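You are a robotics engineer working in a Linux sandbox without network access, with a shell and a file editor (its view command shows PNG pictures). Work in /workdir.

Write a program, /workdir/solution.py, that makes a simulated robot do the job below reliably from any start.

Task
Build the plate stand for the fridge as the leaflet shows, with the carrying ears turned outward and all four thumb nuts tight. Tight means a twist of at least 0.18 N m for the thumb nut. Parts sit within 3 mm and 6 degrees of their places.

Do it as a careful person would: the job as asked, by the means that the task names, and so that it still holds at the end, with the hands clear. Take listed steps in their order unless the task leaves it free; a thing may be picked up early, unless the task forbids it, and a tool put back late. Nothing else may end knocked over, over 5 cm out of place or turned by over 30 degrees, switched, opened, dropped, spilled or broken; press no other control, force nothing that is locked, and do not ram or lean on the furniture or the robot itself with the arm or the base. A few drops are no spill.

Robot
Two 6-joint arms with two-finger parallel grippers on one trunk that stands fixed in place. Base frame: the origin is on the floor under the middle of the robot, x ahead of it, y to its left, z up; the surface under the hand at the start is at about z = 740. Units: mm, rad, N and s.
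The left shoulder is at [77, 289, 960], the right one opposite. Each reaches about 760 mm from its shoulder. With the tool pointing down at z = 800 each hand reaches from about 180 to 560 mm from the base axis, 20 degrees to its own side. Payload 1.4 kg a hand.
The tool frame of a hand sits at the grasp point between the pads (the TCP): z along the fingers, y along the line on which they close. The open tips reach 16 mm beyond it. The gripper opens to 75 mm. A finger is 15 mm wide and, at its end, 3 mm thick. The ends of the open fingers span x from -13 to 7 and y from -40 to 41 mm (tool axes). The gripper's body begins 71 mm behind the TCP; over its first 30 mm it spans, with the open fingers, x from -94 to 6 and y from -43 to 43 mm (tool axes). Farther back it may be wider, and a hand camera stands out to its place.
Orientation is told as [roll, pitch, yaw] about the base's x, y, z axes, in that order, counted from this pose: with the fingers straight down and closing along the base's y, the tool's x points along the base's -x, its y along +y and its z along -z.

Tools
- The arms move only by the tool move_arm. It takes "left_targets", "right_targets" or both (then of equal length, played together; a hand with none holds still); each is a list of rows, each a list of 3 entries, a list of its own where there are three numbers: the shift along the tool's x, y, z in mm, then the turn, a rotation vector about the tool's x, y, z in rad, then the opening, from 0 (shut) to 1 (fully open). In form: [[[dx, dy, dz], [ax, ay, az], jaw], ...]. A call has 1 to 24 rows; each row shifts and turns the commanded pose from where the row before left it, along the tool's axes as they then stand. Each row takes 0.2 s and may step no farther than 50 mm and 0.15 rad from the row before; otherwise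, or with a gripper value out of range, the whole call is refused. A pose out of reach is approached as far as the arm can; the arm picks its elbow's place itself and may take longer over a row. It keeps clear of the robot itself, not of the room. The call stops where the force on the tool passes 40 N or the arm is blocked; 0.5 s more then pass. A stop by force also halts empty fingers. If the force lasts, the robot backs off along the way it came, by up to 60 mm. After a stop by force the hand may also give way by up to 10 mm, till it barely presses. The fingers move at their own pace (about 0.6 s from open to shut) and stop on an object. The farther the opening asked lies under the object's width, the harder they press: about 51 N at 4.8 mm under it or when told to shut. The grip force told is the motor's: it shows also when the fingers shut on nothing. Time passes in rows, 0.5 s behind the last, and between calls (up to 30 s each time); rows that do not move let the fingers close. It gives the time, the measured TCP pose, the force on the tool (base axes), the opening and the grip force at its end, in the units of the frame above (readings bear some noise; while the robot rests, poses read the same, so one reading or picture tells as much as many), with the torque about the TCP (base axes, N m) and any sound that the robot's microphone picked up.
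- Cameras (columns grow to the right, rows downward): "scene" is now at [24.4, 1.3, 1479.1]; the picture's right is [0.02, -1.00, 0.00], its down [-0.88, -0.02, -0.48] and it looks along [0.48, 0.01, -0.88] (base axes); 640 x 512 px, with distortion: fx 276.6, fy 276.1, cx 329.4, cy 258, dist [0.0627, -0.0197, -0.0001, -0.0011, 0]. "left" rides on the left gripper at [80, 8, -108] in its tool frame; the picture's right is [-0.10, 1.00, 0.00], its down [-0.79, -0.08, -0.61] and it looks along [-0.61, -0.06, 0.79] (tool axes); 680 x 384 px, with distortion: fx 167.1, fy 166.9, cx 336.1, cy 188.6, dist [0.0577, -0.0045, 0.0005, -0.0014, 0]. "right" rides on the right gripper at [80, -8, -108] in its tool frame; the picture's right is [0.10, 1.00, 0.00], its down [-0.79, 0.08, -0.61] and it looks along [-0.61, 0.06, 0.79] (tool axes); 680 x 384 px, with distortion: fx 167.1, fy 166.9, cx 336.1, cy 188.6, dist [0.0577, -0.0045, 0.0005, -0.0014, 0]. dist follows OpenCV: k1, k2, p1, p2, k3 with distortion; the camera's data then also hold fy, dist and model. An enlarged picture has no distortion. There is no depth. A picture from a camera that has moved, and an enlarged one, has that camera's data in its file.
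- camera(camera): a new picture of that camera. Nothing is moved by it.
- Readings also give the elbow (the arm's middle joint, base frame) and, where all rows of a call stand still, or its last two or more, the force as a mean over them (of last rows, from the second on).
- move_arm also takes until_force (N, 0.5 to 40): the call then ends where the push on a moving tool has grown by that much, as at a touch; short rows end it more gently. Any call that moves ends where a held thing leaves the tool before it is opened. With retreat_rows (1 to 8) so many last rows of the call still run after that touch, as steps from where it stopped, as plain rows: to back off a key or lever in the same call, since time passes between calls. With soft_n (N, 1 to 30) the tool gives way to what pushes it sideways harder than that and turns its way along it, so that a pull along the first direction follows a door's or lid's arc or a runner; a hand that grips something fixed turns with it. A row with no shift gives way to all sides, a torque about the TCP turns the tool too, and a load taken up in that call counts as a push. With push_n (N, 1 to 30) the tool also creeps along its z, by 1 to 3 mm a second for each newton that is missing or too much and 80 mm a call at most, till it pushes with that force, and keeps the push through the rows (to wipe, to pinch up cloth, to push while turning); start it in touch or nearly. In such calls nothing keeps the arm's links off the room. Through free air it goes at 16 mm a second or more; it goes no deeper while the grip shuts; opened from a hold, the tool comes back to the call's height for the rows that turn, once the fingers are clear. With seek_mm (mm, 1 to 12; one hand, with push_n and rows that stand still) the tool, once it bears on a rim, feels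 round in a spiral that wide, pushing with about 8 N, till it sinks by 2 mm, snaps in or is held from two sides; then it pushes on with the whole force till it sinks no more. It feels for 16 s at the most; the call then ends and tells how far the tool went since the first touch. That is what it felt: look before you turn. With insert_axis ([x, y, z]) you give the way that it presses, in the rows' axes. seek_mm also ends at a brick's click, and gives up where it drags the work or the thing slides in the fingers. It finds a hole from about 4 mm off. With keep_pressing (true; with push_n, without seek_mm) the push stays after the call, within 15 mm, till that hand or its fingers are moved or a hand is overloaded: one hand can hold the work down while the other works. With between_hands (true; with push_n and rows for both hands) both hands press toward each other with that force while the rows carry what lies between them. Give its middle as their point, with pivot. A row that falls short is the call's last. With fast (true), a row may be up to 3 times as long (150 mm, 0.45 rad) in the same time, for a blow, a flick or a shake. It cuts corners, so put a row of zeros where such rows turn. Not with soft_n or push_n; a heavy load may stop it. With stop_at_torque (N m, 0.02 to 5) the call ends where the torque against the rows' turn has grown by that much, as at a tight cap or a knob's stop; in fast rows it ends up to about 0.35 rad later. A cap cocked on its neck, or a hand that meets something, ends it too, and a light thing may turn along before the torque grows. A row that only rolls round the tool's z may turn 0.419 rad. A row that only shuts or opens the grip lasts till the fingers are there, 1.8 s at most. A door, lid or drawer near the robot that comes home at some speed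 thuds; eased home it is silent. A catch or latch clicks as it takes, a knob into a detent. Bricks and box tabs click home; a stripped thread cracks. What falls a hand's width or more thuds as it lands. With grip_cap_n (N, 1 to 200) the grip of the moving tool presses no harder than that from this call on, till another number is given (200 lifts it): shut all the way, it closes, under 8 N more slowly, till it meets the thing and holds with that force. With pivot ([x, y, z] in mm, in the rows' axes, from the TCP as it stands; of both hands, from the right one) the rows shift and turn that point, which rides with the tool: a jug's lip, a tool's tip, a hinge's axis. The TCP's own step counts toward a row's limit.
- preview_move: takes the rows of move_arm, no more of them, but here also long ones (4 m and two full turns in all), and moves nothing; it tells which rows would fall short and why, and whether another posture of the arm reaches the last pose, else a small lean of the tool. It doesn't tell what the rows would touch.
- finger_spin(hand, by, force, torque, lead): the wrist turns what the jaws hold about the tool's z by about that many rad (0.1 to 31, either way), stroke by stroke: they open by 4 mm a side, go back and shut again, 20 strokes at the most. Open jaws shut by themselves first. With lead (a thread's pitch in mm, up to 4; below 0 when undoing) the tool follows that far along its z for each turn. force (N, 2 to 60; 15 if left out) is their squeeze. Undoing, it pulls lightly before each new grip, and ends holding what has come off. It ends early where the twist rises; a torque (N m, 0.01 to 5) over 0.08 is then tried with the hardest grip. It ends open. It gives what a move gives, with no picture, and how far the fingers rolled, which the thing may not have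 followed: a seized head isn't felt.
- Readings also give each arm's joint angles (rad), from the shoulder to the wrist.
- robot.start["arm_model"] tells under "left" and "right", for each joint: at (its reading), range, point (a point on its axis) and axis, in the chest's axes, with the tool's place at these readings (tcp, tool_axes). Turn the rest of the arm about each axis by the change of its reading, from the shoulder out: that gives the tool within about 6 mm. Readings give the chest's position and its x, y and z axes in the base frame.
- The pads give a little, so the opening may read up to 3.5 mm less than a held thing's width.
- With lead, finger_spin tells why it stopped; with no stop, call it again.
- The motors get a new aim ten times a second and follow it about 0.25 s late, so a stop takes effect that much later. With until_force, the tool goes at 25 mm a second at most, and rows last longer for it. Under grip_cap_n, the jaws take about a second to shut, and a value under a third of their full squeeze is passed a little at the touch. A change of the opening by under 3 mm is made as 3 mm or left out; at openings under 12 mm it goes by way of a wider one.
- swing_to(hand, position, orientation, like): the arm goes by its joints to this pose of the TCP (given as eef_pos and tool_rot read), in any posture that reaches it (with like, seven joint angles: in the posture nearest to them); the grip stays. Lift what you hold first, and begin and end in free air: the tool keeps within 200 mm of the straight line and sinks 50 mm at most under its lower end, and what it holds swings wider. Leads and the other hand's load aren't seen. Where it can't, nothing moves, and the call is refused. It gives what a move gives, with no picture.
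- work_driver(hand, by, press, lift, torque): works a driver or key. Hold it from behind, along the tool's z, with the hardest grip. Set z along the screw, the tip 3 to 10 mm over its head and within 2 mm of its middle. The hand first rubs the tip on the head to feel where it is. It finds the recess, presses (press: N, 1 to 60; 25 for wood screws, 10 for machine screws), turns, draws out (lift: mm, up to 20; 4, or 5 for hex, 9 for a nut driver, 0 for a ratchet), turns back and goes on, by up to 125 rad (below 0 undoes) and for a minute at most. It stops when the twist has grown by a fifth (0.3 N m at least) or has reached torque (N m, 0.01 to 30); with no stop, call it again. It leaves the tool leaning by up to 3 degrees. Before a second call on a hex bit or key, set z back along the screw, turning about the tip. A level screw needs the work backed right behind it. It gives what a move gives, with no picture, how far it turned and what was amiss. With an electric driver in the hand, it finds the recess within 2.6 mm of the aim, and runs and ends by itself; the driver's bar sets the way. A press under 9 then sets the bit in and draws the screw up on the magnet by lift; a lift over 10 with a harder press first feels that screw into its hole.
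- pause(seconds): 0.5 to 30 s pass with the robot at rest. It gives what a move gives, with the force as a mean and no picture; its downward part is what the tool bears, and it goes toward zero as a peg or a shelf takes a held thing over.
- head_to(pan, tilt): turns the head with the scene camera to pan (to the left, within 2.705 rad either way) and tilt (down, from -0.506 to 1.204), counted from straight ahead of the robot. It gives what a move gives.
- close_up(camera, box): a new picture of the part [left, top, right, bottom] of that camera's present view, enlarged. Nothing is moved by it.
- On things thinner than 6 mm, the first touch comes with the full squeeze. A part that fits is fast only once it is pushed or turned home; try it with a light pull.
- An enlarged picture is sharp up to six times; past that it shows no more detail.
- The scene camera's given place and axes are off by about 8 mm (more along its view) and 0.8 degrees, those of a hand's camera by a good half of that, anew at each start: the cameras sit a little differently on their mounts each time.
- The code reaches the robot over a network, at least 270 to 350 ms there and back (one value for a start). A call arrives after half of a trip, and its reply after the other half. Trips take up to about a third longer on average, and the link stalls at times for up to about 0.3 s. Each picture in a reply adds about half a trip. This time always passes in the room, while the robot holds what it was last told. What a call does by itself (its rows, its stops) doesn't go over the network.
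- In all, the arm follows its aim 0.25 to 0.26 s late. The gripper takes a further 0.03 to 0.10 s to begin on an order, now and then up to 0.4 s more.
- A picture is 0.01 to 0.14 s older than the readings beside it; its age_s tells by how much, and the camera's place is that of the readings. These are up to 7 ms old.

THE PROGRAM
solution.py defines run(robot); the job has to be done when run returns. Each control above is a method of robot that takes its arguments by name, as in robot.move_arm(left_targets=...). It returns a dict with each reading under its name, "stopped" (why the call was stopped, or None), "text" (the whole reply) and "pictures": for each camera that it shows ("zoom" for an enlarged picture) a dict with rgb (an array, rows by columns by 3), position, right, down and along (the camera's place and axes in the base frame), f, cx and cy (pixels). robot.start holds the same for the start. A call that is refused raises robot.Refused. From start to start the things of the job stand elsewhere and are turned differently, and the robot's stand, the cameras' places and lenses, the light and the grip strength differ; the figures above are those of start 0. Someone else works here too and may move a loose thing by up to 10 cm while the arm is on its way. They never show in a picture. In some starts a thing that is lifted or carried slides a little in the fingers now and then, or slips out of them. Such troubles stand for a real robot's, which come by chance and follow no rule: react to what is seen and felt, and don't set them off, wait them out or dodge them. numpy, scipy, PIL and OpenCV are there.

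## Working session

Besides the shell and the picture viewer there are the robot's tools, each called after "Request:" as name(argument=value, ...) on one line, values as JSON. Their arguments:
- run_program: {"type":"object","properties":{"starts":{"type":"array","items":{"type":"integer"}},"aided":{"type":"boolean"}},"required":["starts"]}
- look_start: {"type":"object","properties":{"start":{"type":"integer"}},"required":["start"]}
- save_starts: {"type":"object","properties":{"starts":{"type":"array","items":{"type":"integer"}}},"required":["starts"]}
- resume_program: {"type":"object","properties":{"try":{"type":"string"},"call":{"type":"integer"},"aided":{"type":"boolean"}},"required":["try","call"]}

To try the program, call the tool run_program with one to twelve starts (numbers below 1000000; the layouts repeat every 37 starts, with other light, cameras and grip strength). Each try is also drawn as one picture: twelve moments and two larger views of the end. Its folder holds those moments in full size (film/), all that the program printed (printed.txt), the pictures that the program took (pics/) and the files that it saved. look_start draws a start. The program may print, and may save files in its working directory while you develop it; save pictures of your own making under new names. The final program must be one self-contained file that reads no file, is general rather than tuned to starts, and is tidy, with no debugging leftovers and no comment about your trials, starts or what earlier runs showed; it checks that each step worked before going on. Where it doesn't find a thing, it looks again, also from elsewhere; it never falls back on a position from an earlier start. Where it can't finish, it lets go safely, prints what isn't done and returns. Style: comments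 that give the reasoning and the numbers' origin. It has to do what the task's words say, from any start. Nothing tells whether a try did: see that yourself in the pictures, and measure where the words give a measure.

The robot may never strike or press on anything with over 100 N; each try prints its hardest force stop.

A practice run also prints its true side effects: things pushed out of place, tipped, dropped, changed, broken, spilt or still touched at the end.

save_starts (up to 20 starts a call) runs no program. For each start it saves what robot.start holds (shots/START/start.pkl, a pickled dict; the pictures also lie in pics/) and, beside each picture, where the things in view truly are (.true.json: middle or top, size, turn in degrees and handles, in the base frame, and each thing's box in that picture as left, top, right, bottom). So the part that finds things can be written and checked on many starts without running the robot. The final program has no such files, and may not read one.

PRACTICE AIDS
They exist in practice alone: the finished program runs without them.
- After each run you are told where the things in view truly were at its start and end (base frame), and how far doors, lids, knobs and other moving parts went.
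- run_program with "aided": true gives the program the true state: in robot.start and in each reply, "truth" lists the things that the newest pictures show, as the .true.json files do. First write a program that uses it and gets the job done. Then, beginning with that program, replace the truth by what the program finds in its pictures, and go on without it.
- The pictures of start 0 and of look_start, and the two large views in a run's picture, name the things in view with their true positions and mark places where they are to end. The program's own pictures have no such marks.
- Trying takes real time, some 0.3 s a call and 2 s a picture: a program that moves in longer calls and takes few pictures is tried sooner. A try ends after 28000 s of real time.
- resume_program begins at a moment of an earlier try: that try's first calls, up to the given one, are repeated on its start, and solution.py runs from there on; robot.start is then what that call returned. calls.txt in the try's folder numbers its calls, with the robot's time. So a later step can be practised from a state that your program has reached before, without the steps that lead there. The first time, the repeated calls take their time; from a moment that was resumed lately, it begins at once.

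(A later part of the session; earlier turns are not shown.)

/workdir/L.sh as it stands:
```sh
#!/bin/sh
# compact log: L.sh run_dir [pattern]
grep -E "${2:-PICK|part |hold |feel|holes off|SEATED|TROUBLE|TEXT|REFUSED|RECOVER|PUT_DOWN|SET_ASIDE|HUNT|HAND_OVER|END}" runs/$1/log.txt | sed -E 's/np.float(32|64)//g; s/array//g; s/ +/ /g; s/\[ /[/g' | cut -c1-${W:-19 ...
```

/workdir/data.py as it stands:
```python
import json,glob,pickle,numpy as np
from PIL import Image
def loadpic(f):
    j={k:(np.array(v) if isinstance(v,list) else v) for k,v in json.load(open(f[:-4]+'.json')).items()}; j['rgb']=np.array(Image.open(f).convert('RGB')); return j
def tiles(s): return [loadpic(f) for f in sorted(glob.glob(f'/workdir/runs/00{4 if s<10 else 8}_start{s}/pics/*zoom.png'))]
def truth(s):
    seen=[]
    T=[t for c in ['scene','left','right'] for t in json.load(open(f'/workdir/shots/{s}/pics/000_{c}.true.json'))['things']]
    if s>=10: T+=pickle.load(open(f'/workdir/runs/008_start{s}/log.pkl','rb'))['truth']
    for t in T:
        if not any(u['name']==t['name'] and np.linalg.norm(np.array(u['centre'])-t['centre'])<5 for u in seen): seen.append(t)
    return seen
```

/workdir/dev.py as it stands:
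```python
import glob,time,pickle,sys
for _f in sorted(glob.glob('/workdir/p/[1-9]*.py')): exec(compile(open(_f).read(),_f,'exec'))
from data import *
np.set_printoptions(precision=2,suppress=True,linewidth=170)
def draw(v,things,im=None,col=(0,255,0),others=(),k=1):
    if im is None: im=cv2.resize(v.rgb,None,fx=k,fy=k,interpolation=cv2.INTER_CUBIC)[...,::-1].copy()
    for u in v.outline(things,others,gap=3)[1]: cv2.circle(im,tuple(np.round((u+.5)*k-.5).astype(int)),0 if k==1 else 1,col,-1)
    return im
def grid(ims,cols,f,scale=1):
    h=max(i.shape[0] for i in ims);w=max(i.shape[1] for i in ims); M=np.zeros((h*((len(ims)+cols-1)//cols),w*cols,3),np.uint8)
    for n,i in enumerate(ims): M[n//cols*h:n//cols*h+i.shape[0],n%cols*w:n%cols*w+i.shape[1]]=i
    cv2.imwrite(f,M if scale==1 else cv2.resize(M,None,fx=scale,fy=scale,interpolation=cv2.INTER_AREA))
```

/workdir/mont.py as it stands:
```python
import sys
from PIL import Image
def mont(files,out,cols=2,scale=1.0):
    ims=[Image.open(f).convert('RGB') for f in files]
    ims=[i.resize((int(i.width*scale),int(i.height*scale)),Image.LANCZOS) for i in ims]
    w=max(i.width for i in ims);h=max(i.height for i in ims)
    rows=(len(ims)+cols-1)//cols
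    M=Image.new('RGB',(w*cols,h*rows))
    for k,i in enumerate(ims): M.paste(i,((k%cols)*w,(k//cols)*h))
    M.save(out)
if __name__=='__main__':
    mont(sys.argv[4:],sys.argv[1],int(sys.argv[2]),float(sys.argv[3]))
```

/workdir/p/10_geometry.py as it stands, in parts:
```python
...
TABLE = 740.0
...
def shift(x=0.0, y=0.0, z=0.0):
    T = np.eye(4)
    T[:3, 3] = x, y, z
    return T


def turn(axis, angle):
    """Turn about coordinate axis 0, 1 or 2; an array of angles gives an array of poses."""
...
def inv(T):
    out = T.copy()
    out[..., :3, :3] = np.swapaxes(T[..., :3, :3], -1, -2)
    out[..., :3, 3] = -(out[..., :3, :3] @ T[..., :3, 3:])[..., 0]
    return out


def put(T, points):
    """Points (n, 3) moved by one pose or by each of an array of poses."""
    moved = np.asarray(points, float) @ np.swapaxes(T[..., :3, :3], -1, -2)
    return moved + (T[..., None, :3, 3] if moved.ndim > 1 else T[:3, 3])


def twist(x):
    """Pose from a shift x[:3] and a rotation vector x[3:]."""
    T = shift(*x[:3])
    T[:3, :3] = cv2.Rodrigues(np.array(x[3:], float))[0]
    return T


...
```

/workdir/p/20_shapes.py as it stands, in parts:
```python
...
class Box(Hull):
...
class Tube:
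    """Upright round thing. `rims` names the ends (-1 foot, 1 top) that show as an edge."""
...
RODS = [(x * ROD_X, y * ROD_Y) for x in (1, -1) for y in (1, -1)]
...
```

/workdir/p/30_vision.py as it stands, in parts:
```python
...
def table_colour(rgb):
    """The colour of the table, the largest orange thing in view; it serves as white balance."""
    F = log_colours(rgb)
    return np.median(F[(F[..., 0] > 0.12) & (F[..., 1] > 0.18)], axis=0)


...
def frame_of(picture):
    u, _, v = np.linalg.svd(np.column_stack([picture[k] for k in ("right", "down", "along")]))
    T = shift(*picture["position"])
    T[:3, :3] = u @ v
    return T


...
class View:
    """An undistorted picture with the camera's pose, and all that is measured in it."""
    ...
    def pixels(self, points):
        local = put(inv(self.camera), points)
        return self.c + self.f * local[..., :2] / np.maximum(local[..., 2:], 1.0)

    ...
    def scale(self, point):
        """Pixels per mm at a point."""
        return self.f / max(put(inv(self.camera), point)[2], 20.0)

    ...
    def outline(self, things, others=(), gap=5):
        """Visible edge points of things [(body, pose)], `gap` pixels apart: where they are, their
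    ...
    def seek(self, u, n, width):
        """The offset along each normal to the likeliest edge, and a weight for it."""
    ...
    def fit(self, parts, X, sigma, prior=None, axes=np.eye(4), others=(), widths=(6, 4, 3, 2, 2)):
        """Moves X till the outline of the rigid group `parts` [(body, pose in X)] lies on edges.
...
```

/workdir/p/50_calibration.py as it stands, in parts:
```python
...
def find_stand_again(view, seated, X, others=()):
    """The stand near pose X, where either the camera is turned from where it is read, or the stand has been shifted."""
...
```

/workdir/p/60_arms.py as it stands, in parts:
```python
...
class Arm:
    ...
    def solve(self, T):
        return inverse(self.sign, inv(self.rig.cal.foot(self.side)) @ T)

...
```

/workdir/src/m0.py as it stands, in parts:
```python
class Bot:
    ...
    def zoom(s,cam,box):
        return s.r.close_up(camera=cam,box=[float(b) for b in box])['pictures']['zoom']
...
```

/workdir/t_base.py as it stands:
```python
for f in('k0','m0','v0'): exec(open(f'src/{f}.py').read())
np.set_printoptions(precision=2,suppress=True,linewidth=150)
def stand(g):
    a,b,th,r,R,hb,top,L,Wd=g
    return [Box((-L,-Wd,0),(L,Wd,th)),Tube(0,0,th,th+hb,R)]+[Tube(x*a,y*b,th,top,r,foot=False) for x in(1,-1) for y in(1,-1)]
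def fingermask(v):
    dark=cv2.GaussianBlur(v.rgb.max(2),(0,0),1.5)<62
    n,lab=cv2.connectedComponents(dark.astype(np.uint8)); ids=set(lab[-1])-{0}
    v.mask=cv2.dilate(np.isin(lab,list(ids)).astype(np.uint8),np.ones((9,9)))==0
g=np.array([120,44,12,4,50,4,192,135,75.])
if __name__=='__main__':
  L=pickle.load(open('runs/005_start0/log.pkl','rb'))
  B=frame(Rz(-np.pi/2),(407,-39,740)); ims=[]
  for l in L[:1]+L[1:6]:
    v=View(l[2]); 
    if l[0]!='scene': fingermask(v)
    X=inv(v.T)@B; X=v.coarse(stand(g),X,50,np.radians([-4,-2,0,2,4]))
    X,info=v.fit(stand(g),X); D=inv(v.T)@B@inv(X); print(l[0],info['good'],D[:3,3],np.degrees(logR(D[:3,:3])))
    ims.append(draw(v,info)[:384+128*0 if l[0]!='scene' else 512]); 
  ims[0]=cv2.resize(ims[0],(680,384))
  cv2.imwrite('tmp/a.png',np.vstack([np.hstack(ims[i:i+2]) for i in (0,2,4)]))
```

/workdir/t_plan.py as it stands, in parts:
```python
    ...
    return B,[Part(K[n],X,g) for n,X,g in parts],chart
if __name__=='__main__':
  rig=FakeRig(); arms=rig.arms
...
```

```bash
cd /workdir; for s in 0 3 10; do echo; ./L.sh 012_start$s "PICK|part |feel|SEATED|TROUBLE|TEXT|REFUSED|PUT_DOWN|END" | grep -v "no short" ; done
```

```text
[49 t137] PICK right ring [317.4 -289.32 754.86]
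[51 t155] part ring [315.03 -290.44 753.7 ] moved [-2.37 -1.12 -1.16] tilt 1 0.75 err [-4.97 1.56 -1.3 ] tilt 0 dyaw 5.0
[62 t181] feel 1.2 off [-1.05 -0.25 -0.15] F [1.2 1.3 -1.3]
[70 t190] SEATED ring ((0.7226107), (1.0), ([-0.03, -0.01, 0.91, -0. , -0. , -0. ]), 429) err [-4.84 2.22 -2. ] tilt 0 dyaw 6.7
[70 t190] PICK right short sleeve [487.68 -413.26 776.94]
[72 t204] part short sleeve [485.53 -417.96 778.06] moved [-2.15 -4.7 1.12] tilt 1 0.89 err [-3.47 0.04 1.06] tilt 0 dyaw -34.0
[83 t227] feel 1.2 off [1.48 1.19 2.84] F [1.9 -0.9 2. ]
[91 t240] feel 2.0 off [2.52 -0.64 -0.77] F [2.2 -0.8 1.3]
[99 t253] feel 3.0 off [2.96 -0.76 2.82] F [0.6 -0.6 2. ]
[107 t266] feel 2.0 off [2.09 -0.07 2.89] F [2.7 0.2 1.3]
[115 t278] feel 3.0 off [0.64 -0.47 2.94] F [0.8 0.2 1.2]
[121 t286] TROUBLE in seat the short sleeve doesn't go on [0.86]
[121 t286] PUT_DOWN
[131 t303] PICK left short sleeve [457.4 1.87 769. ]
[133 t330] part short sleeve [455.79 0.78 767.87] moved [-1.61 -1.1 -1.13] tilt 0 0.96 err [-7.21 3.78 -1.13] tilt 0 dyaw 2.0
[144 t352] feel 1.2 off [-1.43 -0.32 -0.15] F [1.8 0.1 0.7]
[152 t364] SEATED short sleeve ((0.97959185), (0.9613417), ([0.05, 0.68, 1.9 , -0. , -0. , -0. ]), 147) err [-5.64 4.08 -2. ] tilt 0 dyaw -16.1
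[152 t364] PICK right short sleeve [605.55 -193.14 769.03]
[155 t378] TROUBLE in see_part the short sleeve isn't where it was [0.84 0.84 0.3 0.11 0.1 ]
[159 t384] PICK right short sleeve [642.73 -357.02 769.09]
[161 t408] TROUBLE in see_part the short sleeve isn't where it was [0.87 0.88 0.43 0.14 0.47]
[165 t413] PICK right short sleeve [515.15 -174.14 751.44]
[167 t436] part short sleeve [515.98 -174.49 750.15] moved [0.83 -0.35 -1.29] tilt 89 0.97 err [-5.02 5.51 2.15] tilt 90 dyaw -8.5
[178 t459] feel 1.2 off [-0.63 1.1 -0.18] F [2.1 0.6 -0.6]
[186 t471] SEATED short sleeve ((0.23864801), (0.29117593), ([0.81, 0.12, 0.03, 0.01, 0.02, -0. ]), 154) err [-1.22 -2.75 -2. ] tilt 0 dyaw -34.3
[203 t481] END cpu 198 97 pics

[49 t118] PICK right ring [301.61 -347.71 754.88]
[51 t130] part ring [300.13 -347.86 753.17] moved [-1.48 -0.14 -1.71] tilt 1 0.73 err [-4.87 2.14 -1.83] tilt 0 dyaw -0.0
[63 t156] feel 1.2 off [-0.69 -0.03 0.2 ] F [0.6 1.6 -1.2]
[71 t165] SEATED ring ((0.7194805), (1.0), ([-0.68, -0.32, 0.93, -0. , -0. , -0. ]), 385) err [-2.93 2.94 -2. ] tilt 0 dyaw -2.5
[71 t165] PICK right short sleeve [559.26 -184.78 769.16]
[73 t174] part short sleeve [557.85 -187.05 768.97] moved [-1.41 -2.27 -0.18] tilt 0 0.95 err [-3.15 -2.05 -0.03] tilt 0 dyaw 25.0
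[85 t198] feel 1.2 off [-0.11 0.96 1.99] F [1.4 1.5 0.1]
[93 t210] feel 2.0 off [0.05 1.45 1.07] F [1.4 0.9 1.6]
[101 t222] feel 3.0 off [0.6 2.91 1.85] F [1.6 0.3 1.1]
[109 t233] feel 2.0 off [1.12 -0.36 -0.48] F [1.7 1.2 1.6]
[117 t244] SEATED short sleeve ((0.9305556), (0.97569245), ([0.35, 0.66, 1.62, 0.02, -0. , -0. ]), 144) err [0.3 2.2 -2. ] tilt 0 dyaw -21.6
[117 t244] PICK right short sleeve [491.58 -395.13 777.3 ]
[120 t258] part short sleeve [488.71 -399.43 774.34] moved [-2.87 -4.3 -2.96] tilt 1 0.93 err [-6.29 -3.43 -2.66] tilt 0 dyaw -31.0
[132 t285] feel 1.2 off [-1.14 -0.12 -0.96] F [0.6 1.6 -0.5]
[140 t297] SEATED short sleeve ((0.96575344), (1.0), ([0.14, 0.16, 1.75, 0. , 0. , 0. ]), 146) err [-3.34 2.74 -2. ] tilt 0 dyaw 16.4
[140 t297] PICK right short sleeve [614.72 -385.44 769.26]
[144 t315] part short sleeve [614.51 -390.88 767.98] moved [-0.2 -5.44 -1.28] tilt 1 0.94 err [-3.49 -4.88 -1.02] tilt 0 dyaw 11.0
[155 t336] feel 1.2 off [-0.29 1.39 1.59] F [1. -0.2 1.1]
[163 t347] feel 2.0 off [-2.91 1.89 0.85] F [0.6 -1.1 -0.4]
[171 t359] feel 3.0 off [0.12 1.21 1.9 ] F [0.2 -0.1 0.1]
[179 t371] feel 2.0 off [-0.84 0.14 -0.19] F [0.7 0.3 1. ]
[187 t383] feel 3.0 off [-0.41 -1.37 -0.54] F [1.3 -1.1 1.2]
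[193 t390] TROUBLE in seat the short sleeve doesn't go on [0.92]
[193 t390] PUT_DOWN
[203 t407] PICK left short sleeve [454.11 5.13 769.07]
[205 t421] part short sleeve [452.82 3.58 769.73] moved [-1.29 -1.55 0.66] tilt 0 0.90 err [-2.18 -0.42 0.73] tilt 0 dyaw -36.0
[216 t442] feel 1.2 off [-1.59 0.19 -0.72] F [1.9 -1. 0. ]
[224 t453] SEATED short sleeve ((0.9925373), (1.0), ([-0.19, 0.35, 1.48, 0. , 0. , 0. ]), 134) err [-1.65 3.24 -2. ] tilt 0 dyaw 39.7
[224 t453] PICK right short sleeve [605.57 -294.49 769.23]
[227 t466] TROUBLE in see_part the short sleeve isn't where it was [0.7 0.7 0. 0.2 0.17]
[243 t471] END cpu 166 111 pics

[50 t128] PICK right ring [308.79 -386.37 755.24]
[52 t144] part ring [306.63 -387.37 753.4 ] moved [-2.16 -1. -1.84] tilt 1 0.62 err [11.63 1.63 -1.6 ] tilt 0 dyaw 4.0
[64 t176] feel 1.2 off [-1.69 -0.13 0.24] F [1.2 1.4 -0.4]
[72 t185] SEATED ring ((0.6626984), (1.0), ([0.46, -0.51, 0.75, 0. , 0. , -0. ]), 504) err [7.67 4.2 -2. ] tilt 0 dyaw -10.0
[72 t185] PICK right short sleeve [582.33 -189.25 769.09]
[74 t197] part short sleeve [584.82 -190.04 769.8 ] moved [2.49 -0.8 0.7 ] tilt 1 0.79 err [13.82 5.96 0.8 ] tilt 0 dyaw -33.0
[85 t219] feel 1.2 off [-1.04 0.32 -0.8 ] F [1.9 2.2 0.3]
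[93 t231] SEATED short sleeve ((1.0), (0.98811406), ([-0.06, 0.43, 1.53, -0. , -0. , -0. ]), 22) err [10.8 5.74 -2. ] tilt 0 dyaw -3.0
[93 t231] PICK right short sleeve [512.1 -348.58 777.09]
[96 t247] TROUBLE in see_part the short sleeve isn't where it was [0.69 0.86 0.53 0.28 0.04 0.15]
[100 t252] PICK right short sleeve [678.35 -271.81 769.13]
[102 t273] part short sleeve [679.7 -272.34 770.27] moved [1.35 -0.54 1.14] tilt 2 0.92 err [14.7 8.66 1.27] tilt 0 dyaw 0.0
[114 t300] feel 1.2 off [-0.32 1.12 -2.19] F [0.7 1.5 1. ]
[122 t311] SEATED short sleeve ((0.872946), (0.00040216083), ([0.14, 0.77, 1.15, -0. , -0.01, -0. ]), 179) err [8.39 3.31 -2. ] tilt 0 dyaw -25.4
[122 t311] PICK right short sleeve [686.99 -402.23 769.18]
[125 t324] TROUBLE in see_part the short sleeve isn't where it was [0.93 0.93 0.32 0.07 0.09]
[141 t329] END cpu 113 66 pics
```

```bash
cd /workdir; ls runs/012_start5/ov | tr '\n' ' '; python mont.py tmp/a.png 3 0.8 runs/012_start5/ov/{0079_hold,0101_hold,0123_hold,0126_hold,0129_stand,0157_bad_see_part}.jpg runs/012_start0/ov/{0080_hold,0085_hold,0086_stand}.jpg; ls runs/012_start0/ov | tr '\n' ' '
```

```text
0008_survey.jpg 0010_stand.jpg 0012_stand.jpg 0014_stand.jpg 0016_stand.jpg 0019_stand.jpg 0021_stand.jpg 0023_stand.jpg 0026_stand.jpg 0030_survey.jpg 0032_stand.jpg 0037_stand.jpg 0050_survey.jpg 0052_part.jpg 0057_hold.jpg 0060_hold.jpg 0061_stand.jpg 0063_stand.jpg 0066_hold.jpg 0067_stand.jpg 0071_stand.jpg 0072_seated.jpg 0074_part.jpg 0079_hold.jpg 0082_hold.jpg 0083_stand.jpg 0085_stand.jpg 0088_hold.jpg 0089_stand.jpg 0093_stand.jpg 0094_seated.jpg 0096_part.jpg 0101_hold.jpg 0103_hold.jpg 0104_stand.jpg 0106_stand.jpg 0109_hold.jpg 0110_stand.jpg 0114_stand.jpg 0115_seated.jpg 0118_part.jpg 0123_hold.jpg 0126_hold.jpg 0127_stand.jpg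 0129_stand.jpg 0132_hold.jpg 0133_stand.jpg 0135_hold.jpg 0137_stand.jpg 0140_hold.jpg 0141_stand.jpg 0143_hold.jpg 0145_stand.jpg 0148_hold.jpg 0149_stand.jpg 0153_stand.jpg 0154_seated.jpg 0157_bad_see_part.jpg 0161_survey.jpg 0164_survey.jpg 0167_survey.jpg 0170_survey.jpg 0173_survey.jpg 0008_survey.jpg 0010_stand.jpg 0012_stand.jpg 0014_stand.jpg 0016_stand.jpg 0019_stand.jpg 0021_stand.jpg 0023_stand.jpg 0026_stand.jpg 0030_survey.jpg 0032_stand.jpg 0037_stand.jpg 0049_survey.jpg 0051_part.jpg 0056_hold.jpg 0058_hold.jpg 0059_stand.jpg 0061_stand.jpg 0064_hold.jpg 0065_stand.jpg 0069_stand.jpg 0070_seated.jpg 0072_part.jpg 0077_hold.jpg 0079_hold.jpg 0080_stand.jpg 0082_stand.jpg 0085_hold.jpg 0086_stand.jpg 0088_hold.jpg 0090_stand.jpg 0093_hold.jpg 0094_stand.jpg 0096_hold.jpg 0098_stand.jpg 0101_hold.jpg 0102_stand.jpg 0104_hold.jpg 0106_stand.jpg 0109_hold.jpg 0110_stand.jpg 0112_hold.jpg 0114_stand.jpg 0117_hold.jpg 0118_stand.jpg 0120_hold.jpg 0123_hold.jpg 0131_survey.jpg 0133_part.jpg 0138_hold.jpg 0140_hold.jpg 0141_stand.jpg 0143_stand.jpg 0146_hold.jpg 0147_stand.jpg 0151_stand.jpg 0152_seated.jpg 0155_bad_see_part.jpg 0159_survey.jpg 0161_bad_see_part.jpg 0165_survey.jpg 0167_part.jpg 0172_hold.jpg 0174_hold.jpg 0175_stand.jpg 0177_stand.jpg 0180_hold.jpg 0181_stand.jpg 0185_stand.jpg 0186_seated.jpg 0191_survey.jpg 0194_survey.jpg 0197_survey.jpg 0200_survey.jpg 0203_survey.jpg Traceback (most recent call last):
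  File "/workdir/mont.py", line 12, in <module>
    mont(sys.argv[4:],sys.argv[1],int(sys.argv[2]),float(sys.argv[3]))
    ~~~~^^^^^^^^^^^^^^^^^^^^^^^^^^^^^^^^^^^^^^^^^^^^^^^^^^^^^^^^^^^^^^
  File "/workdir/mont.py", line 4, in mont
    ims=[Image.open(f).convert('RGB') for f in files]
         ~~~~~~~~~~^^^
    fp = builtins.open(filename, "rb")
FileNotFoundError: [Errno 2] No such file or directory: 'runs/012_start0/ov/0080_hold.jpg'
```

```bash
cd /workdir; python mont.py tmp/a.png 2 1 runs/012_start5/ov/{0079_hold,0123_hold,0129_stand,0157_bad_see_part}.jpg runs/012_start0/ov/{0085_hold,0086_stand}.jpg; ./L.sh 012_start0 "hold |holes|feel" | sed -n 8,30p
```

```text
[77 t213] hold right 16.8 [0.25 0.27 0.28 0.28 0.14 0.89] vs grip [-0.82 -0.14 -2.12 0.09 6.9 0.06] err [-4.58 0.34 -0.57] tilt 0 dyaw 12.1
[79 t219] hold right 16.4 [0.91] vs grip [-0.83 -0.17 -2.08 0.1 7.02 0.07] err [-4.48 1.07 -3.28] tilt 7 dyaw 12.0
[80 t219] holes off [0.78 0.78] z [216.14] tilt 0.3 err [-4.34 1.11 -2.94] tilt 7 dyaw 11.9
[82 t222] holes off [-0.31 0.54] z [195.41] tilt 0.3 err [-3.59 -1.31 -2.42] tilt 7 dyaw 12.0
[83 t227] feel 1.2 off [1.48 1.19 2.84] F [1.9 -0.9 2. ]
[85 t229] hold right 16.4 [0.94] vs grip [0.76 -0.49 -5.1 -0.03 6.53 -0.01] err [-4.21 1.27 -6.26] tilt 8 dyaw 11.9
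[86 t229] holes off [1.98 -2.26] z [187.86] tilt 1.9 err [-4.09 0.29 -6.04] tilt 8 dyaw 11.9
[88 t232] hold right 16.4 [0.94] vs grip [0.71 -0.52 -5.05 -0.03 7.35 -0.01] err [-4.61 0.9 -5.54] tilt 6 dyaw 11.9
[90 t235] holes off [-0.71 0.58] z [196.95] tilt 0.2 err [-3.88 -0.79 -6.14] tilt 7 dyaw 12.2
[91 t240] feel 2.0 off [2.52 -0.64 -0.77] F [2.2 -0.8 1.3]
[93 t242] hold right 16.4 [0.92] vs grip [0.67 -0.55 -5.05 -0.04 7.73 -0.02] err [-3.66 0.07 -5.67] tilt 8 dyaw 11.7
[94 t242] holes off [-0.56 -2.91] z [187.74] tilt 1.1 err [-3.62 0.07 -5.6 ] tilt 8 dyaw 11.6
[96 t245] hold right 16.4 [0.9] vs grip [-1.16 -0.39 -2.12 0.27 6.29 0.15] err [-4.25 1.37 -1.8 ] tilt 7 dyaw 12.2
[98 t248] holes off [0.29 0.61] z [194.28] tilt 0.6 err [-4.29 1.7 -2. ] tilt 6 dyaw 12.7
[99 t253] feel 3.0 off [2.96 -0.76 2.82] F [0.6 -0.6 2. ]
[101 t255] hold right 16.4 [0.89] vs grip [-1.23 -0.4 -2.03 0.44 6.45 0.24] err [-3.39 1.62 -2.61] tilt 7 dyaw 12.1
[102 t255] holes off [0.52 -3.15] z [191.42] tilt 0.9 err [-4.33 0.67 -2.43] tilt 7 dyaw 12.1
[104 t258] hold right 16.4 [0.88] vs grip [-1.27 -0.42 -2.03 0.49 6.44 0.27] err [-4.5 1.56 -1.48] tilt 6 dyaw 13.0
[106 t260] holes off [-0.75 0.19] z [196.37] tilt 0.2 err [-3.79 1.25 -1.57] tilt 6 dyaw 13.0
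[107 t266] feel 2.0 off [2.09 -0.07 2.89] F [2.7 0.2 1.3]
[109 t268] hold right 16.4 [0.88] vs grip [-1.24 -0.44 -2.12 0.48 6.41 0.26] err [-4.37 1.17 -2.47] tilt 7 dyaw 13.1
[110 t268] holes off [2.2 -2.14] z [191.3] tilt 1.2 err [-4.34 1.22 -2.34] tilt 7 dyaw 13.1
[112 t271] hold right 16.4 [0.87] vs grip [-1.3 -0.44 -2.08 0.57 6.26 0.31] err [-4.13 1.25 -2. ] tilt 6 dyaw 12.9
```

View /workdir/tmp/a.png

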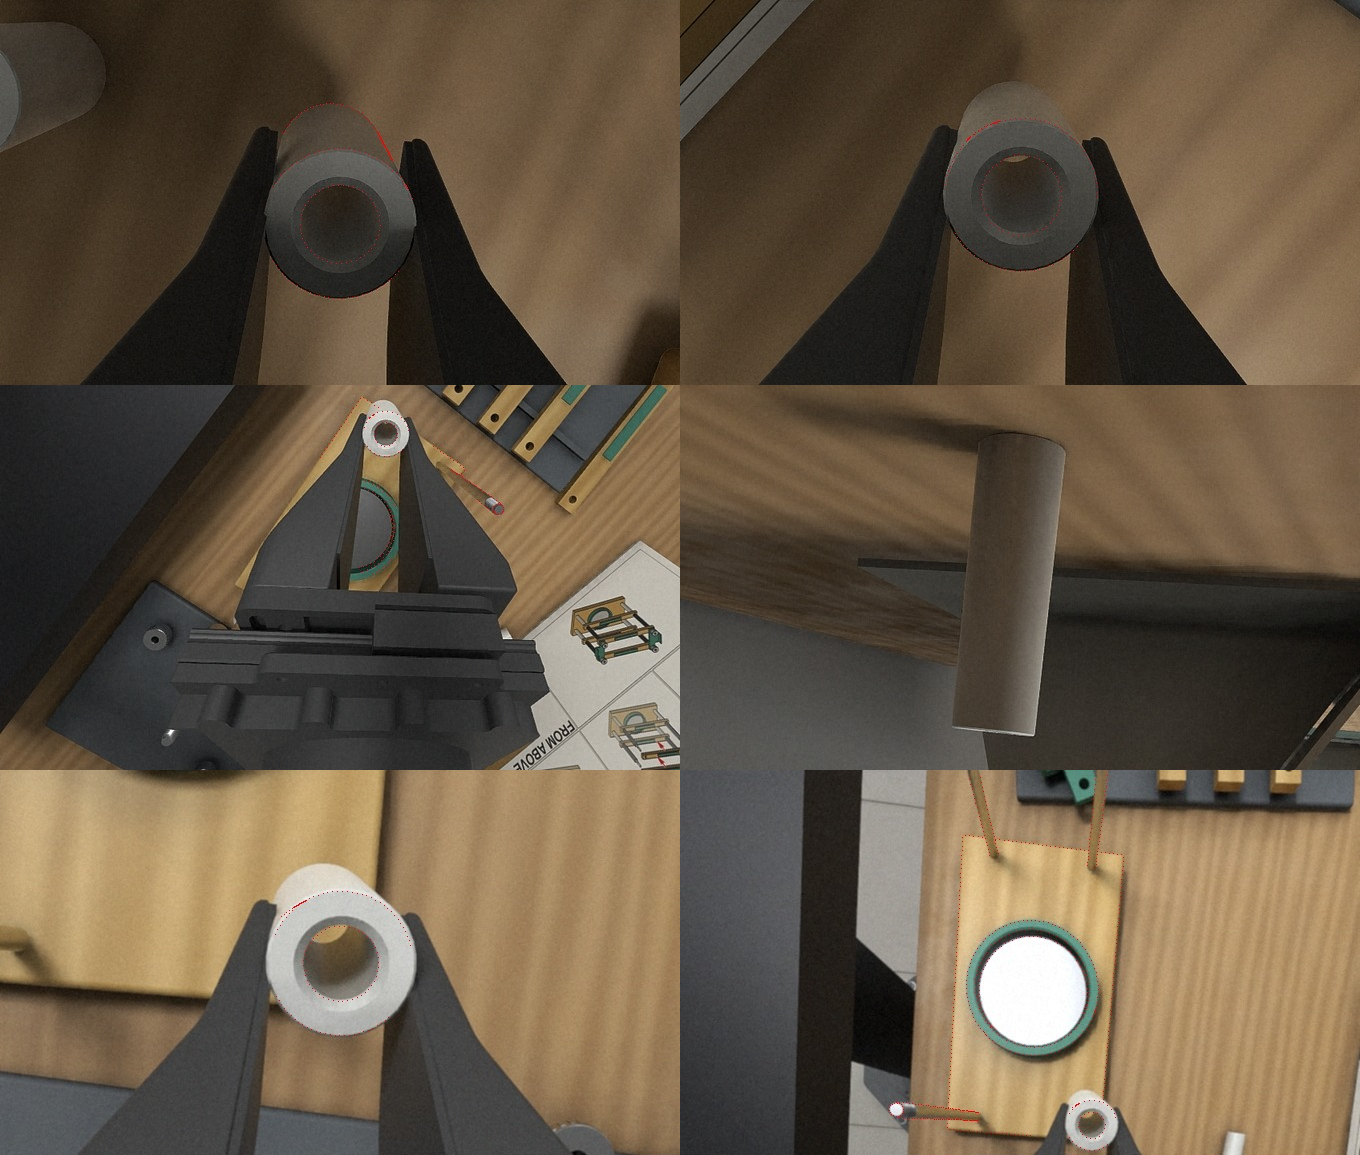

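```bash
cd /workdir; ./L.sh 012_start3 "picked|hold |holes|feel|SEATED" | sed -n 9,52p | cut -c1-150; echo;  ./L.sh 012_start10 "picked|hold |holes|feel|SEATED" | sed -n 9,52p | cut -c1-150
```

```text
[71 t165] SEATED ring ((0.7194805), (1.0), ([-0.68, -0.32, 0.93, -0. , -0. , -0. ]), 385) err [-2.93 2.94 -2. ] tilt 0 dyaw -2.5
[78 t182] hold right 16.4 [0.94] vs grip [2.38 -0.68 -3.65 0.29 0.24 0.15] err [-2.85 -0.85 0.7 ] tilt 1 dyaw -35.2
[78 t182] picked pitch 25
[81 t190] hold right 16.4 [0.97] vs grip [2.96 -0.83 -4.73 0.07 0.23 0.06] err [1.05 3.06 -1.05] tilt 1 dyaw -34.4
[82 t190] holes off [-2.52 0.48] z [209.1] tilt 1.1 err [0.8 2.85 -1.37] tilt 1 dyaw -34.4
[84 t193] holes off [0.86 0.61] z [195.69] tilt 0.4 err [-0.03 3.52 -2.05] tilt 1 dyaw -34.4
[85 t198] feel 1.2 off [-0.11 0.96 1.99] F [1.4 1.5 0.1]
[87 t200] hold right 16.4 [0.96] vs grip [3.04 -0.86 -4.75 -0.06 0.42 -0.01] err [0.02 2.86 -3.03] tilt 1 dyaw -34.3
[88 t200] holes off [0.38 -1.01] z [188.02] tilt 0.3 err [-0.02 2.81 -3.08] tilt 1 dyaw -34.3
[90 t203] hold right 16.4 [0.97] vs grip [3.04 -0.87 -4.77 -0.07 0.44 -0.01] err [1.22 1.9 -1.54] tilt 1 dyaw -34.7
[92 t205] holes off [0.22 -0.06] z [198.6] tilt 0.2 err [0.41 2.5 -2.12] tilt 1 dyaw -33.5
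[93 t210] feel 2.0 off [0.05 1.45 1.07] F [1.4 0.9 1.6]
[95 t212] hold right 16.4 [0.95] vs grip [2.93 -0.88 -4.66 -0.11 0.72 -0.03] err [-0.22 3.43 -2.66] tilt 0 dyaw -33.7
[96 t212] holes off [0.97 -1.13] z [188.48] tilt 0.0 err [-0.24 3.38 -2.7 ] tilt 0 dyaw -33.7
[98 t214] hold right 16.4 [0.94] vs grip [2.91 -0.87 -4.62 -0.12 0.76 -0.04] err [2.06 1.8 -2.44] tilt 1 dyaw -33.6
[100 t217] holes off [0.36 1.16] z [197.79] tilt 0.2 err [0.2 2.4 -1.96] tilt 0 dyaw -33.5
[101 t222] feel 3.0 off [0.6 2.91 1.85] F [1.6 0.3 1.1]
[103 t223] hold right 16.4 [0.94] vs grip [2.85 -0.88 -4.56 -0.09 0.79 -0.02] err [-0.07 2.57 -3. ] tilt 1 dyaw -33.4
[104 t223] holes off [3.26 -1.31] z [190.25] tilt 1.1 err [-0.09 2.57 -2.98] tilt 1 dyaw -33.4
[106 t226] hold right 16.4 [0.95] vs grip [2.88 -0.86 -4.62 -0.08 0.8 -0.02] err [0.33 2.76 -2.57] tilt 0 dyaw -33.6
[108 t228] holes off [0.3 0.78] z [196.9] tilt 0.1 err [1.61 2.57 -1.93] tilt 0 dyaw -33.4
[109 t233] feel 2.0 off [1.12 -0.36 -0.48] F [1.7 1.2 1.6]
[111 t235] hold right 16.4 [0.94] vs grip [2.87 -0.87 -4.6 -0.08 0.8 -0.02] err [-0.48 3.1 -2.85] tilt 1 dyaw -33.5
[112 t235] holes off [-0.01 -1.99] z [182.17] tilt 0.2 err [-0.46 3.06 -2.88] tilt 1 dyaw -33.6
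[117 t244] SEATED short sleeve ((0.9305556), (0.97569245), ([0.35, 0.66, 1.62, 0.02, -0. , -0. ]), 144) err [0.3 2.2 -2. ] tilt 0 dyaw -21.6
[125 t266] hold right 16.1 [0.26 0.35 0.32 0.31 0.31 0.96] vs grip [-1.75 -0.77 -1.07 -0. 0.18 -0.05] err [-5.35 -2.96 -2.51] tilt 1 dyaw 14.7
[125 t266] picked pitch 25
[128 t278] hold right 16.1 [0.92] vs grip [-2.39 -0.66 0.1 0.19 0.21 0.04] err [-2.73 1.95 0.17] tilt 1 dyaw 15.4
[129 t278] holes off [-0.65 0.63] z [213.47] tilt 0.5 err [-2.66 2.22 0.16] tilt 1 dyaw 15.5
[131 t280] holes off [-2.16 0.95] z [196.25] tilt 0.3 err [-3.32 2.37 -0.13] tilt 0 dyaw 15.8
[132 t285] feel 1.2 off [-1.14 -0.12 -0.96] F [0.6 1.6 -0.5]
[134 t287] hold right 16.1 [0.91] vs grip [-2.44 -0.53 0.1 0.14 0.32 0.02] err [-2.84 0.43 0.04] tilt 0 dyaw 15.4
[135 t287] holes off [0.03 1.01] z [179.25] tilt 0.3 err [-2.86 0.53 0.04] tilt 0 dyaw 15.4
[140 t297] SEATED short sleeve ((0.96575344), (1.0), ([0.14, 0.16, 1.75, 0. , 0. , 0. ]), 146) err [-3.34 2.74 -2. ] tilt 0 dyaw 16.4
[149 t323] hold right 15.9 [0.36 0.32 0.25 0.21 0.26 0.91] vs grip [-1.67 -0.81 -0.89 0.48 5.14 0.23] err [-2.98 -8. -1.42] tilt 1 dyaw -20.3
[149 t323] picked pitch 30
[151 t328] hold right 15.9 [0.85] vs grip [-0.24 -0.92 -3.38 0.12 3.2 0.05] err [-3.15 0.62 -6.88] tilt 5 dyaw -20.5
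[152 t328] holes off [3.35 2.4 ] z [212.11] tilt 2.3 err [-3.27 0.95 -6.32] tilt 5 dyaw -20.4
[154 t331] holes off [-0.75 -0.5 ] z [195.23] tilt 0.3 err [-2.46 0.42 -6.09] tilt 3 dyaw -20.1
[155 t336] feel 1.2 off [-0.29 1.39 1.59] F [1. -0.2 1.1]
[157 t337] hold right 15.9 [0.92] vs grip [-0.11 -0.94 -3.64 -0.2 5.99 -0.13] err [-3.32 -0.44 -7.3 ] tilt 4 dyaw -20.2
[158 t337] holes off [0.04 1.89] z [187.82] tilt 2.0 err [-3.07 -0.35 -6.75] tilt 4 dyaw -20.2
[160 t340] hold right 15.9 [0.92] vs grip [-0.25 -0.86 -2.89 -0.23 9.47 -0.16] err [-1.92 -3.07 -5.37] tilt 5 dyaw -21.1
[162 t342] holes off [0.75 -0.14] z [194.48] tilt 0.3 err [-1.99 -3.23 -5.3 ] tilt 9 dyaw -21.2

[72 t185] SEATED ring ((0.6626984), (1.0), ([0.46, -0.51, 0.75, 0. , 0. , -0. ]), 504) err [7.67 4.2 -2. ] tilt 0 dyaw -10.0
[79 t206] hold right 16.8 [0.9] vs grip [-0.8 0.21 1.43 0.09 0.53 0.04] err [13.93 6.51 0.17] tilt 0 dyaw -3.1
[79 t206] picked pitch 26
[81 t211] hold right 16.8 [0.91] vs grip [-0.58 0.17 1.12 0.02 0.52 0.01] err [10.62 4.59 -2.33] tilt 1 dyaw -2.4
[82 t211] holes off [3.12 0.13] z [210.45] tilt 0.7 err [10.75 4.82 -2.24] tilt 1 dyaw -2.4
[84 t214] holes off [0.2 1.69] z [196.87] tilt 0.5 err [11.45 3.94 -1.83] tilt 1 dyaw -3.3
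[85 t219] feel 1.2 off [-1.04 0.32 -0.8 ] F [1.9 2.2 0.3]
[87 t221] hold right 16.8 [0.86] vs grip [-0.83 0.16 1.46 -0.02 0.62 -0.01] err [11.69 3.81 -1.4 ] tilt 0 dyaw -3.2
[88 t221] holes off [0.05 0.13] z [182.14] tilt 0.2 err [11.69 3.94 -1.33] tilt 0 dyaw -3.2
[93 t231] SEATED short sleeve ((1.0), (0.98811406), ([-0.06, 0.43, 1.53, -0. , -0. , -0. ]), 22) err [10.8 5.74 -2. ] tilt 0 dyaw -3.0
[107 t282] hold right 16.2 [1.] vs grip [3.36 0.04 -2.3 -0.07 -0.08 0.08] err [15.49 5.32 1.74] tilt 1 dyaw -28.0
[107 t282] picked pitch 50
[110 t291] hold right 16.2 [1.] vs grip [2.93 0.27 -2.16 0. 0.48 -0.01] err [6.64 3.22 0.91] tilt 3 dyaw -27.3
[111 t291] holes off [-4.72 1.68] z [205.68] tilt 1.5 err [6.67 2.98 0.51] tilt 3 dyaw -27.3
[113 t295] holes off [-0.28 -0.1 ] z [198.15] tilt 0.3 err [6.86 3.13 -0.2 ] tilt 2 dyaw -26.5
[114 t300] feel 1.2 off [-0.32 1.12 -2.19] F [0.7 1.5 1. ]
[116 t301] hold right 16.2 [1.] vs grip [2.3 0.19 -1.16 -0.11 1.32 0.12] err [9.02 2.34 0.85] tilt 2 dyaw -27.5
[117 t301] holes off [-0.36 -0.44] z [184.06] tilt 0.6 err [8.87 2.38 1.17] tilt 2 dyaw -27.5
[122 t311] SEATED short sleeve ((0.872946), (0.00040216083), ([0.14, 0.77, 1.15, -0. , -0.01, -0. ]), 179) err [8.39 3.31 -2. ] tilt 0 dyaw -25.4
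```

```bash
cd /workdir; df -h /workdir | tail -1; du -sh runs; cat t_dims.py | head -50; python - <<'E'
import cv2,glob,numpy as np
f=sorted(glob.glob('/workdir/runs/012_start0/pics/*zoom.png'))
ov=sorted(glob.glob('/workdir/runs/012_start0/ov/*'))
print(len(f),f[:14])
ims=[cv2.imread(x) for x in (f[3],f[4],f[8],f[9])]
cv2.imwrite('/workdir/tmp/a.png',np.vstack([np.hstack(ims[:2]),np.hstack(ims[2:])]))
E
```

```text
/dev/vda        252G  2.6G   79G   4% /
912M	runs
exec(open('t_base.py').read().split("if __name__")[0]); exec(open('bundle.py').read())
def ear(g):
    t,hr,w,lt,H,hx,pw=g
    return [Box((-57,-12,0),(57,pw,t),[(hx,0,hr),(-hx,0,hr)]),Box((-w,pw,0),(w,32-lt,t)),Box((-w,32-lt,0),(w,32,H))]
def bar(g):
    t,hr,sl,sw,st,hx,w=g
    return [Box((-135,-w,0),(135,w,t),[(hx,0,hr),(-hx,0,hr)]),Box((-sl,-sw,t),(sl,sw,t+st))]
def ring(g): return [Tube(0,0,0,g[0],60,g[1])]
def sleeve(g): return [Tube(0,0,0,g[0],9,g[1])]
def nut(g): return [Tube(0,0,g[0],15,13,g[1]),Tube(0,0,g[0]+.5,14,g[2])]
L=pickle.load(open('runs/006_start74/log.pkl','rb'))+pickle.load(open('runs/006_start111/log.pkl','rb'))
cal={}
ims=[]
def run(name,make,g,free,poses):
    views=[];Xs=[]
    for n,last,pic,C,side in L:
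        if n!=name: continue
        v=View(pic); best=None
        for B in poses(C):
            X=v.coarse(make(g),inv(v.T)@B,70,np.radians([-6,-4,-2,0,2,4,6])); X,info=v.fit(make(g),X)
            if best is None or info['good']>best[0]: best=(info['good'],X)
        print(n,best[0],end=' ')
        if best[0]>.4: views.append(v);Xs.append(best[1])
    print(); g=bundle(views,Xs,make,g,free,5)
    for v,X in list(zip(views,Xs))[:3]: ims.append(draw(v,v.fit(make(g),X,(2,))[1]))
def ep(C):
    y=np.radians(-120 if C[1]>300 else -62)
    return [frame(Rz(y+a),C)@frame(p=(0,-10,-8)) for a in (0,np.pi)]
run('ear',ear,np.array([5,5,24,4,16,45,12.]),[0,1,2,3,4,6],ep)
run('bar',bar,np.array([10,5,50,7,1.5,120,12.]),[0,1,2,3,4,6],lambda C:[frame(Rz(np.radians(-84)),C-[0,0,6])])
run('ring',ring,np.array([14,52.]),[0,1],lambda C:[frame(p=C-[0,0,7])])
run('short',sleeve,np.array([58,5.]),[0,1],lambda C:[frame(p=C-[0,0,29])])
run('long',sleeve,np.array([78,5.]),[0,1],lambda C:[frame(p=C-[0,0,39])])
run('nut',nut,np.array([6,4.3,13.4]),[0,1,2],lambda C:[frame(p=C-[0,0,7])])
ims=ims[::2][:9]; ims+=[ims[0]*0]*(9-len(ims))
cv2.imwrite('tmp/a.png',np.vstack([np.hstack(ims[i:i+3]) for i in (0,3,6)]))
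97 ['/workdir/runs/012_start0/pics/008_zoom.png', '/workdir/runs/012_start0/pics/009_zoom.png', '/workdir/runs/012_start0/pics/010_zoom.png', '/workdir/runs/012_start0/pics/013_zoom.png', '/workdir/runs/012_start0/pics/015_zoom.png', '/workdir/runs/012_start0/pics/018_zoom.png', '/workdir/runs/012_start0/pics/021_zoom.png', '/workdir/runs/012_start0/pics/025_zoom.png', '/workdir/runs/012_start0/pics/028_zoom.png', '/workdir/runs/012_start0/pics/031_zoom.png', '/workdir/runs/012_start0/pics/035_zoom.png', '/workdir/runs/012_start0/pics/038_zoom.png', '/workdir/runs/012_start0/pics/039_zoom.png', '/workdir/runs/012_start0/pics/040_zoom.png']
```

View /workdir/tmp/a.png

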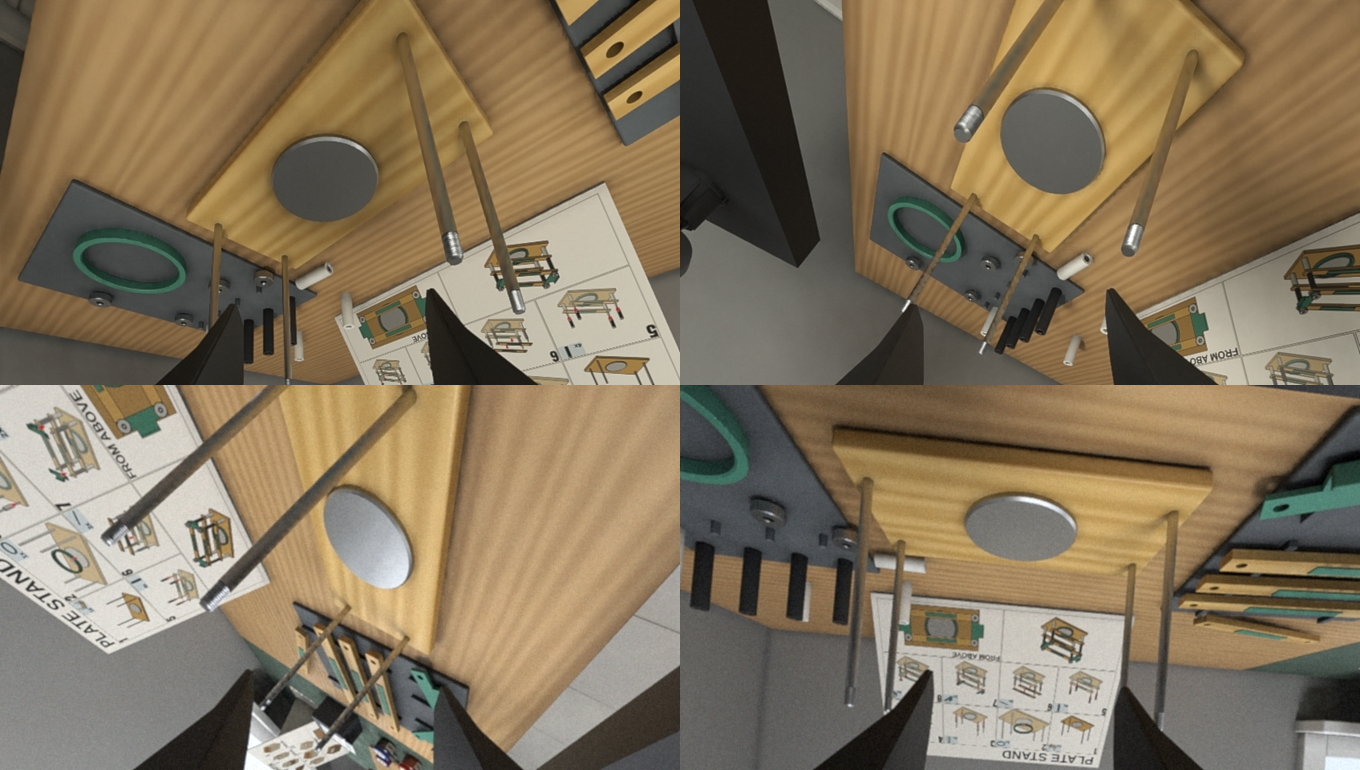

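```bash
cd /workdir; cat > t_bundle.py <<'E'
from dev import *
def bundle(views,Xs,make,g,free,rounds=5,sigma=(3,3,3,.02,.02,.02)):
    """fit shape parameters: alternate with Schur complement by finite differences of the outline"""
    g=np.array(g,float)
    for it in range(rounds):
        H=np.zeros((len(free),)*2); b=np.zeros(len(free)); goods=[]
        for i,v in enumerate(views):
            f=v.fit([(make(g),np.eye(4))],Xs[i],sigma,widths=(3,2,2)); Xs[i]=X=f.X; goods.append(f.good)
            P,u,n=v.outline([(make(g),X)]); off,w=v.seek(u,n,3)
            cols=[]
            for k in range(6):
                e=np.zeros(6); e[k]=1e-4; cols.append(((v.pixels(put(X@twist(e)@inv(X),P))-u)*n).sum(1)/1e-4)
            for k in free:
                g2=g.copy(); g2[k]+=0.02
                _,u2,n2=v.outline([(make(g2),X)],gap=1.5); _,u1,n1=v.outline([(make(g),X)],gap=1.5)
                d,j=cKDTree(np.c_[u2,3*n2]).query(np.c_[u,3*n]); d1,j1=cKDTree(np.c_[u1,3*n1]).query(np.c_[u,3*n])
                c=(((u2[j]-u)*(n2[j]+n)/2).sum(1)-((u1[j1]-u)*(n1[j1]+n)/2).sum(1))/0.02
                cols.append(np.where((d<2)&(abs(c)<2*v.scale(X[:3,3])*3),c,0))
            J=np.array(cols).T; w=w/(1+(off/1.0)**2)**2
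            A=J.T@(J*w[:,None]); r=J.T@(w*off); A[:6,:6]+=np.eye(6)*1e-3
            K=A[6:,:6]@np.linalg.inv(A[:6,:6]); H+=A[6:,6:]-K@A[:6,6:]; b+=r[6:]-K@r[:6]
        g[free]+=1.5*np.linalg.solve(H+np.eye(len(free)),b); print(it,'good %.3f'%np.mean(goods),g,flush=True)
    return g
if __name__=='__main__':
    views=[];Xs=[]
    for s in (0,3,5,10):
        t=[t for t in truth(s) if 'base' in t['name']][0]; X=shift(*t['centre'][:2],TABLE)@turn(2,np.radians(t['yaw']))
        for f in sorted(glob.glob(f'runs/012_start{s}/pics/*zoom.png'))[3:11]:
            p=loadpic(f); v=View(p,frame_of(p),table_colour(p['rgb'])); fit=find_stand_again(v,[],X)
            if fit.good>.6: v.colours=v.strength=v.slopes=None; views.append(v);Xs.append(fit.X)
    print(len(views))
    def make(g):
        return [Box((-g[0],-g[1],g[2]),(g[0],g[1],g[3])),Tube(g[4],g[5],g[6],rims=(-1,)),Tube(g[5],g[7],g[8],rims=(1,))]+[Tube(*size,at=rod,rims=rims) for rod in RODS for size,rims in (((18,191,g[9]),()),((191,192,g[10]),(1,)))]
    bundle(views,Xs,make,[134.7,74.5,5,16.5,17,20.5,50.6,21.7,49.8,3.9,3.3],[0,1,2,3,4,6,7,8,9,10],8)
E
OMP_NUM_THREADS=1 python t_bundle.py
```

```text
31
0 good 0.724 [134.66  74.55   4.58  16.25  17.21  20.5   50.26  21.61  50.6    3.85   3.26]
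1 good 0.791 [134.65  74.57   4.39  16.14  16.92  20.5   49.97  21.4   50.81   3.84   3.23]
2 good 0.795 [134.65  74.59   4.27  16.03  16.56  20.5   49.62  21.36  50.83   3.84   3.2 ]
3 good 0.799 [134.65  74.59   4.22  15.98  16.29  20.5   49.38  21.32  50.84   3.84   3.16]
4 good 0.800 [134.66  74.59   4.18  15.94  16.13  20.5   49.23  21.28  50.84   3.84   3.12]
5 good 0.800 [134.66  74.6    4.15  15.91  16.05  20.5   49.15  21.26  50.84   3.84   3.08]
6 good 0.801 [134.65  74.6    4.13  15.89  15.87  20.5   48.96  21.24  50.84   3.84   3.05]
7 good 0.801 [134.65  74.6    4.12  15.88  15.86  20.5   48.94  21.23  50.84   3.84   3.04]
```

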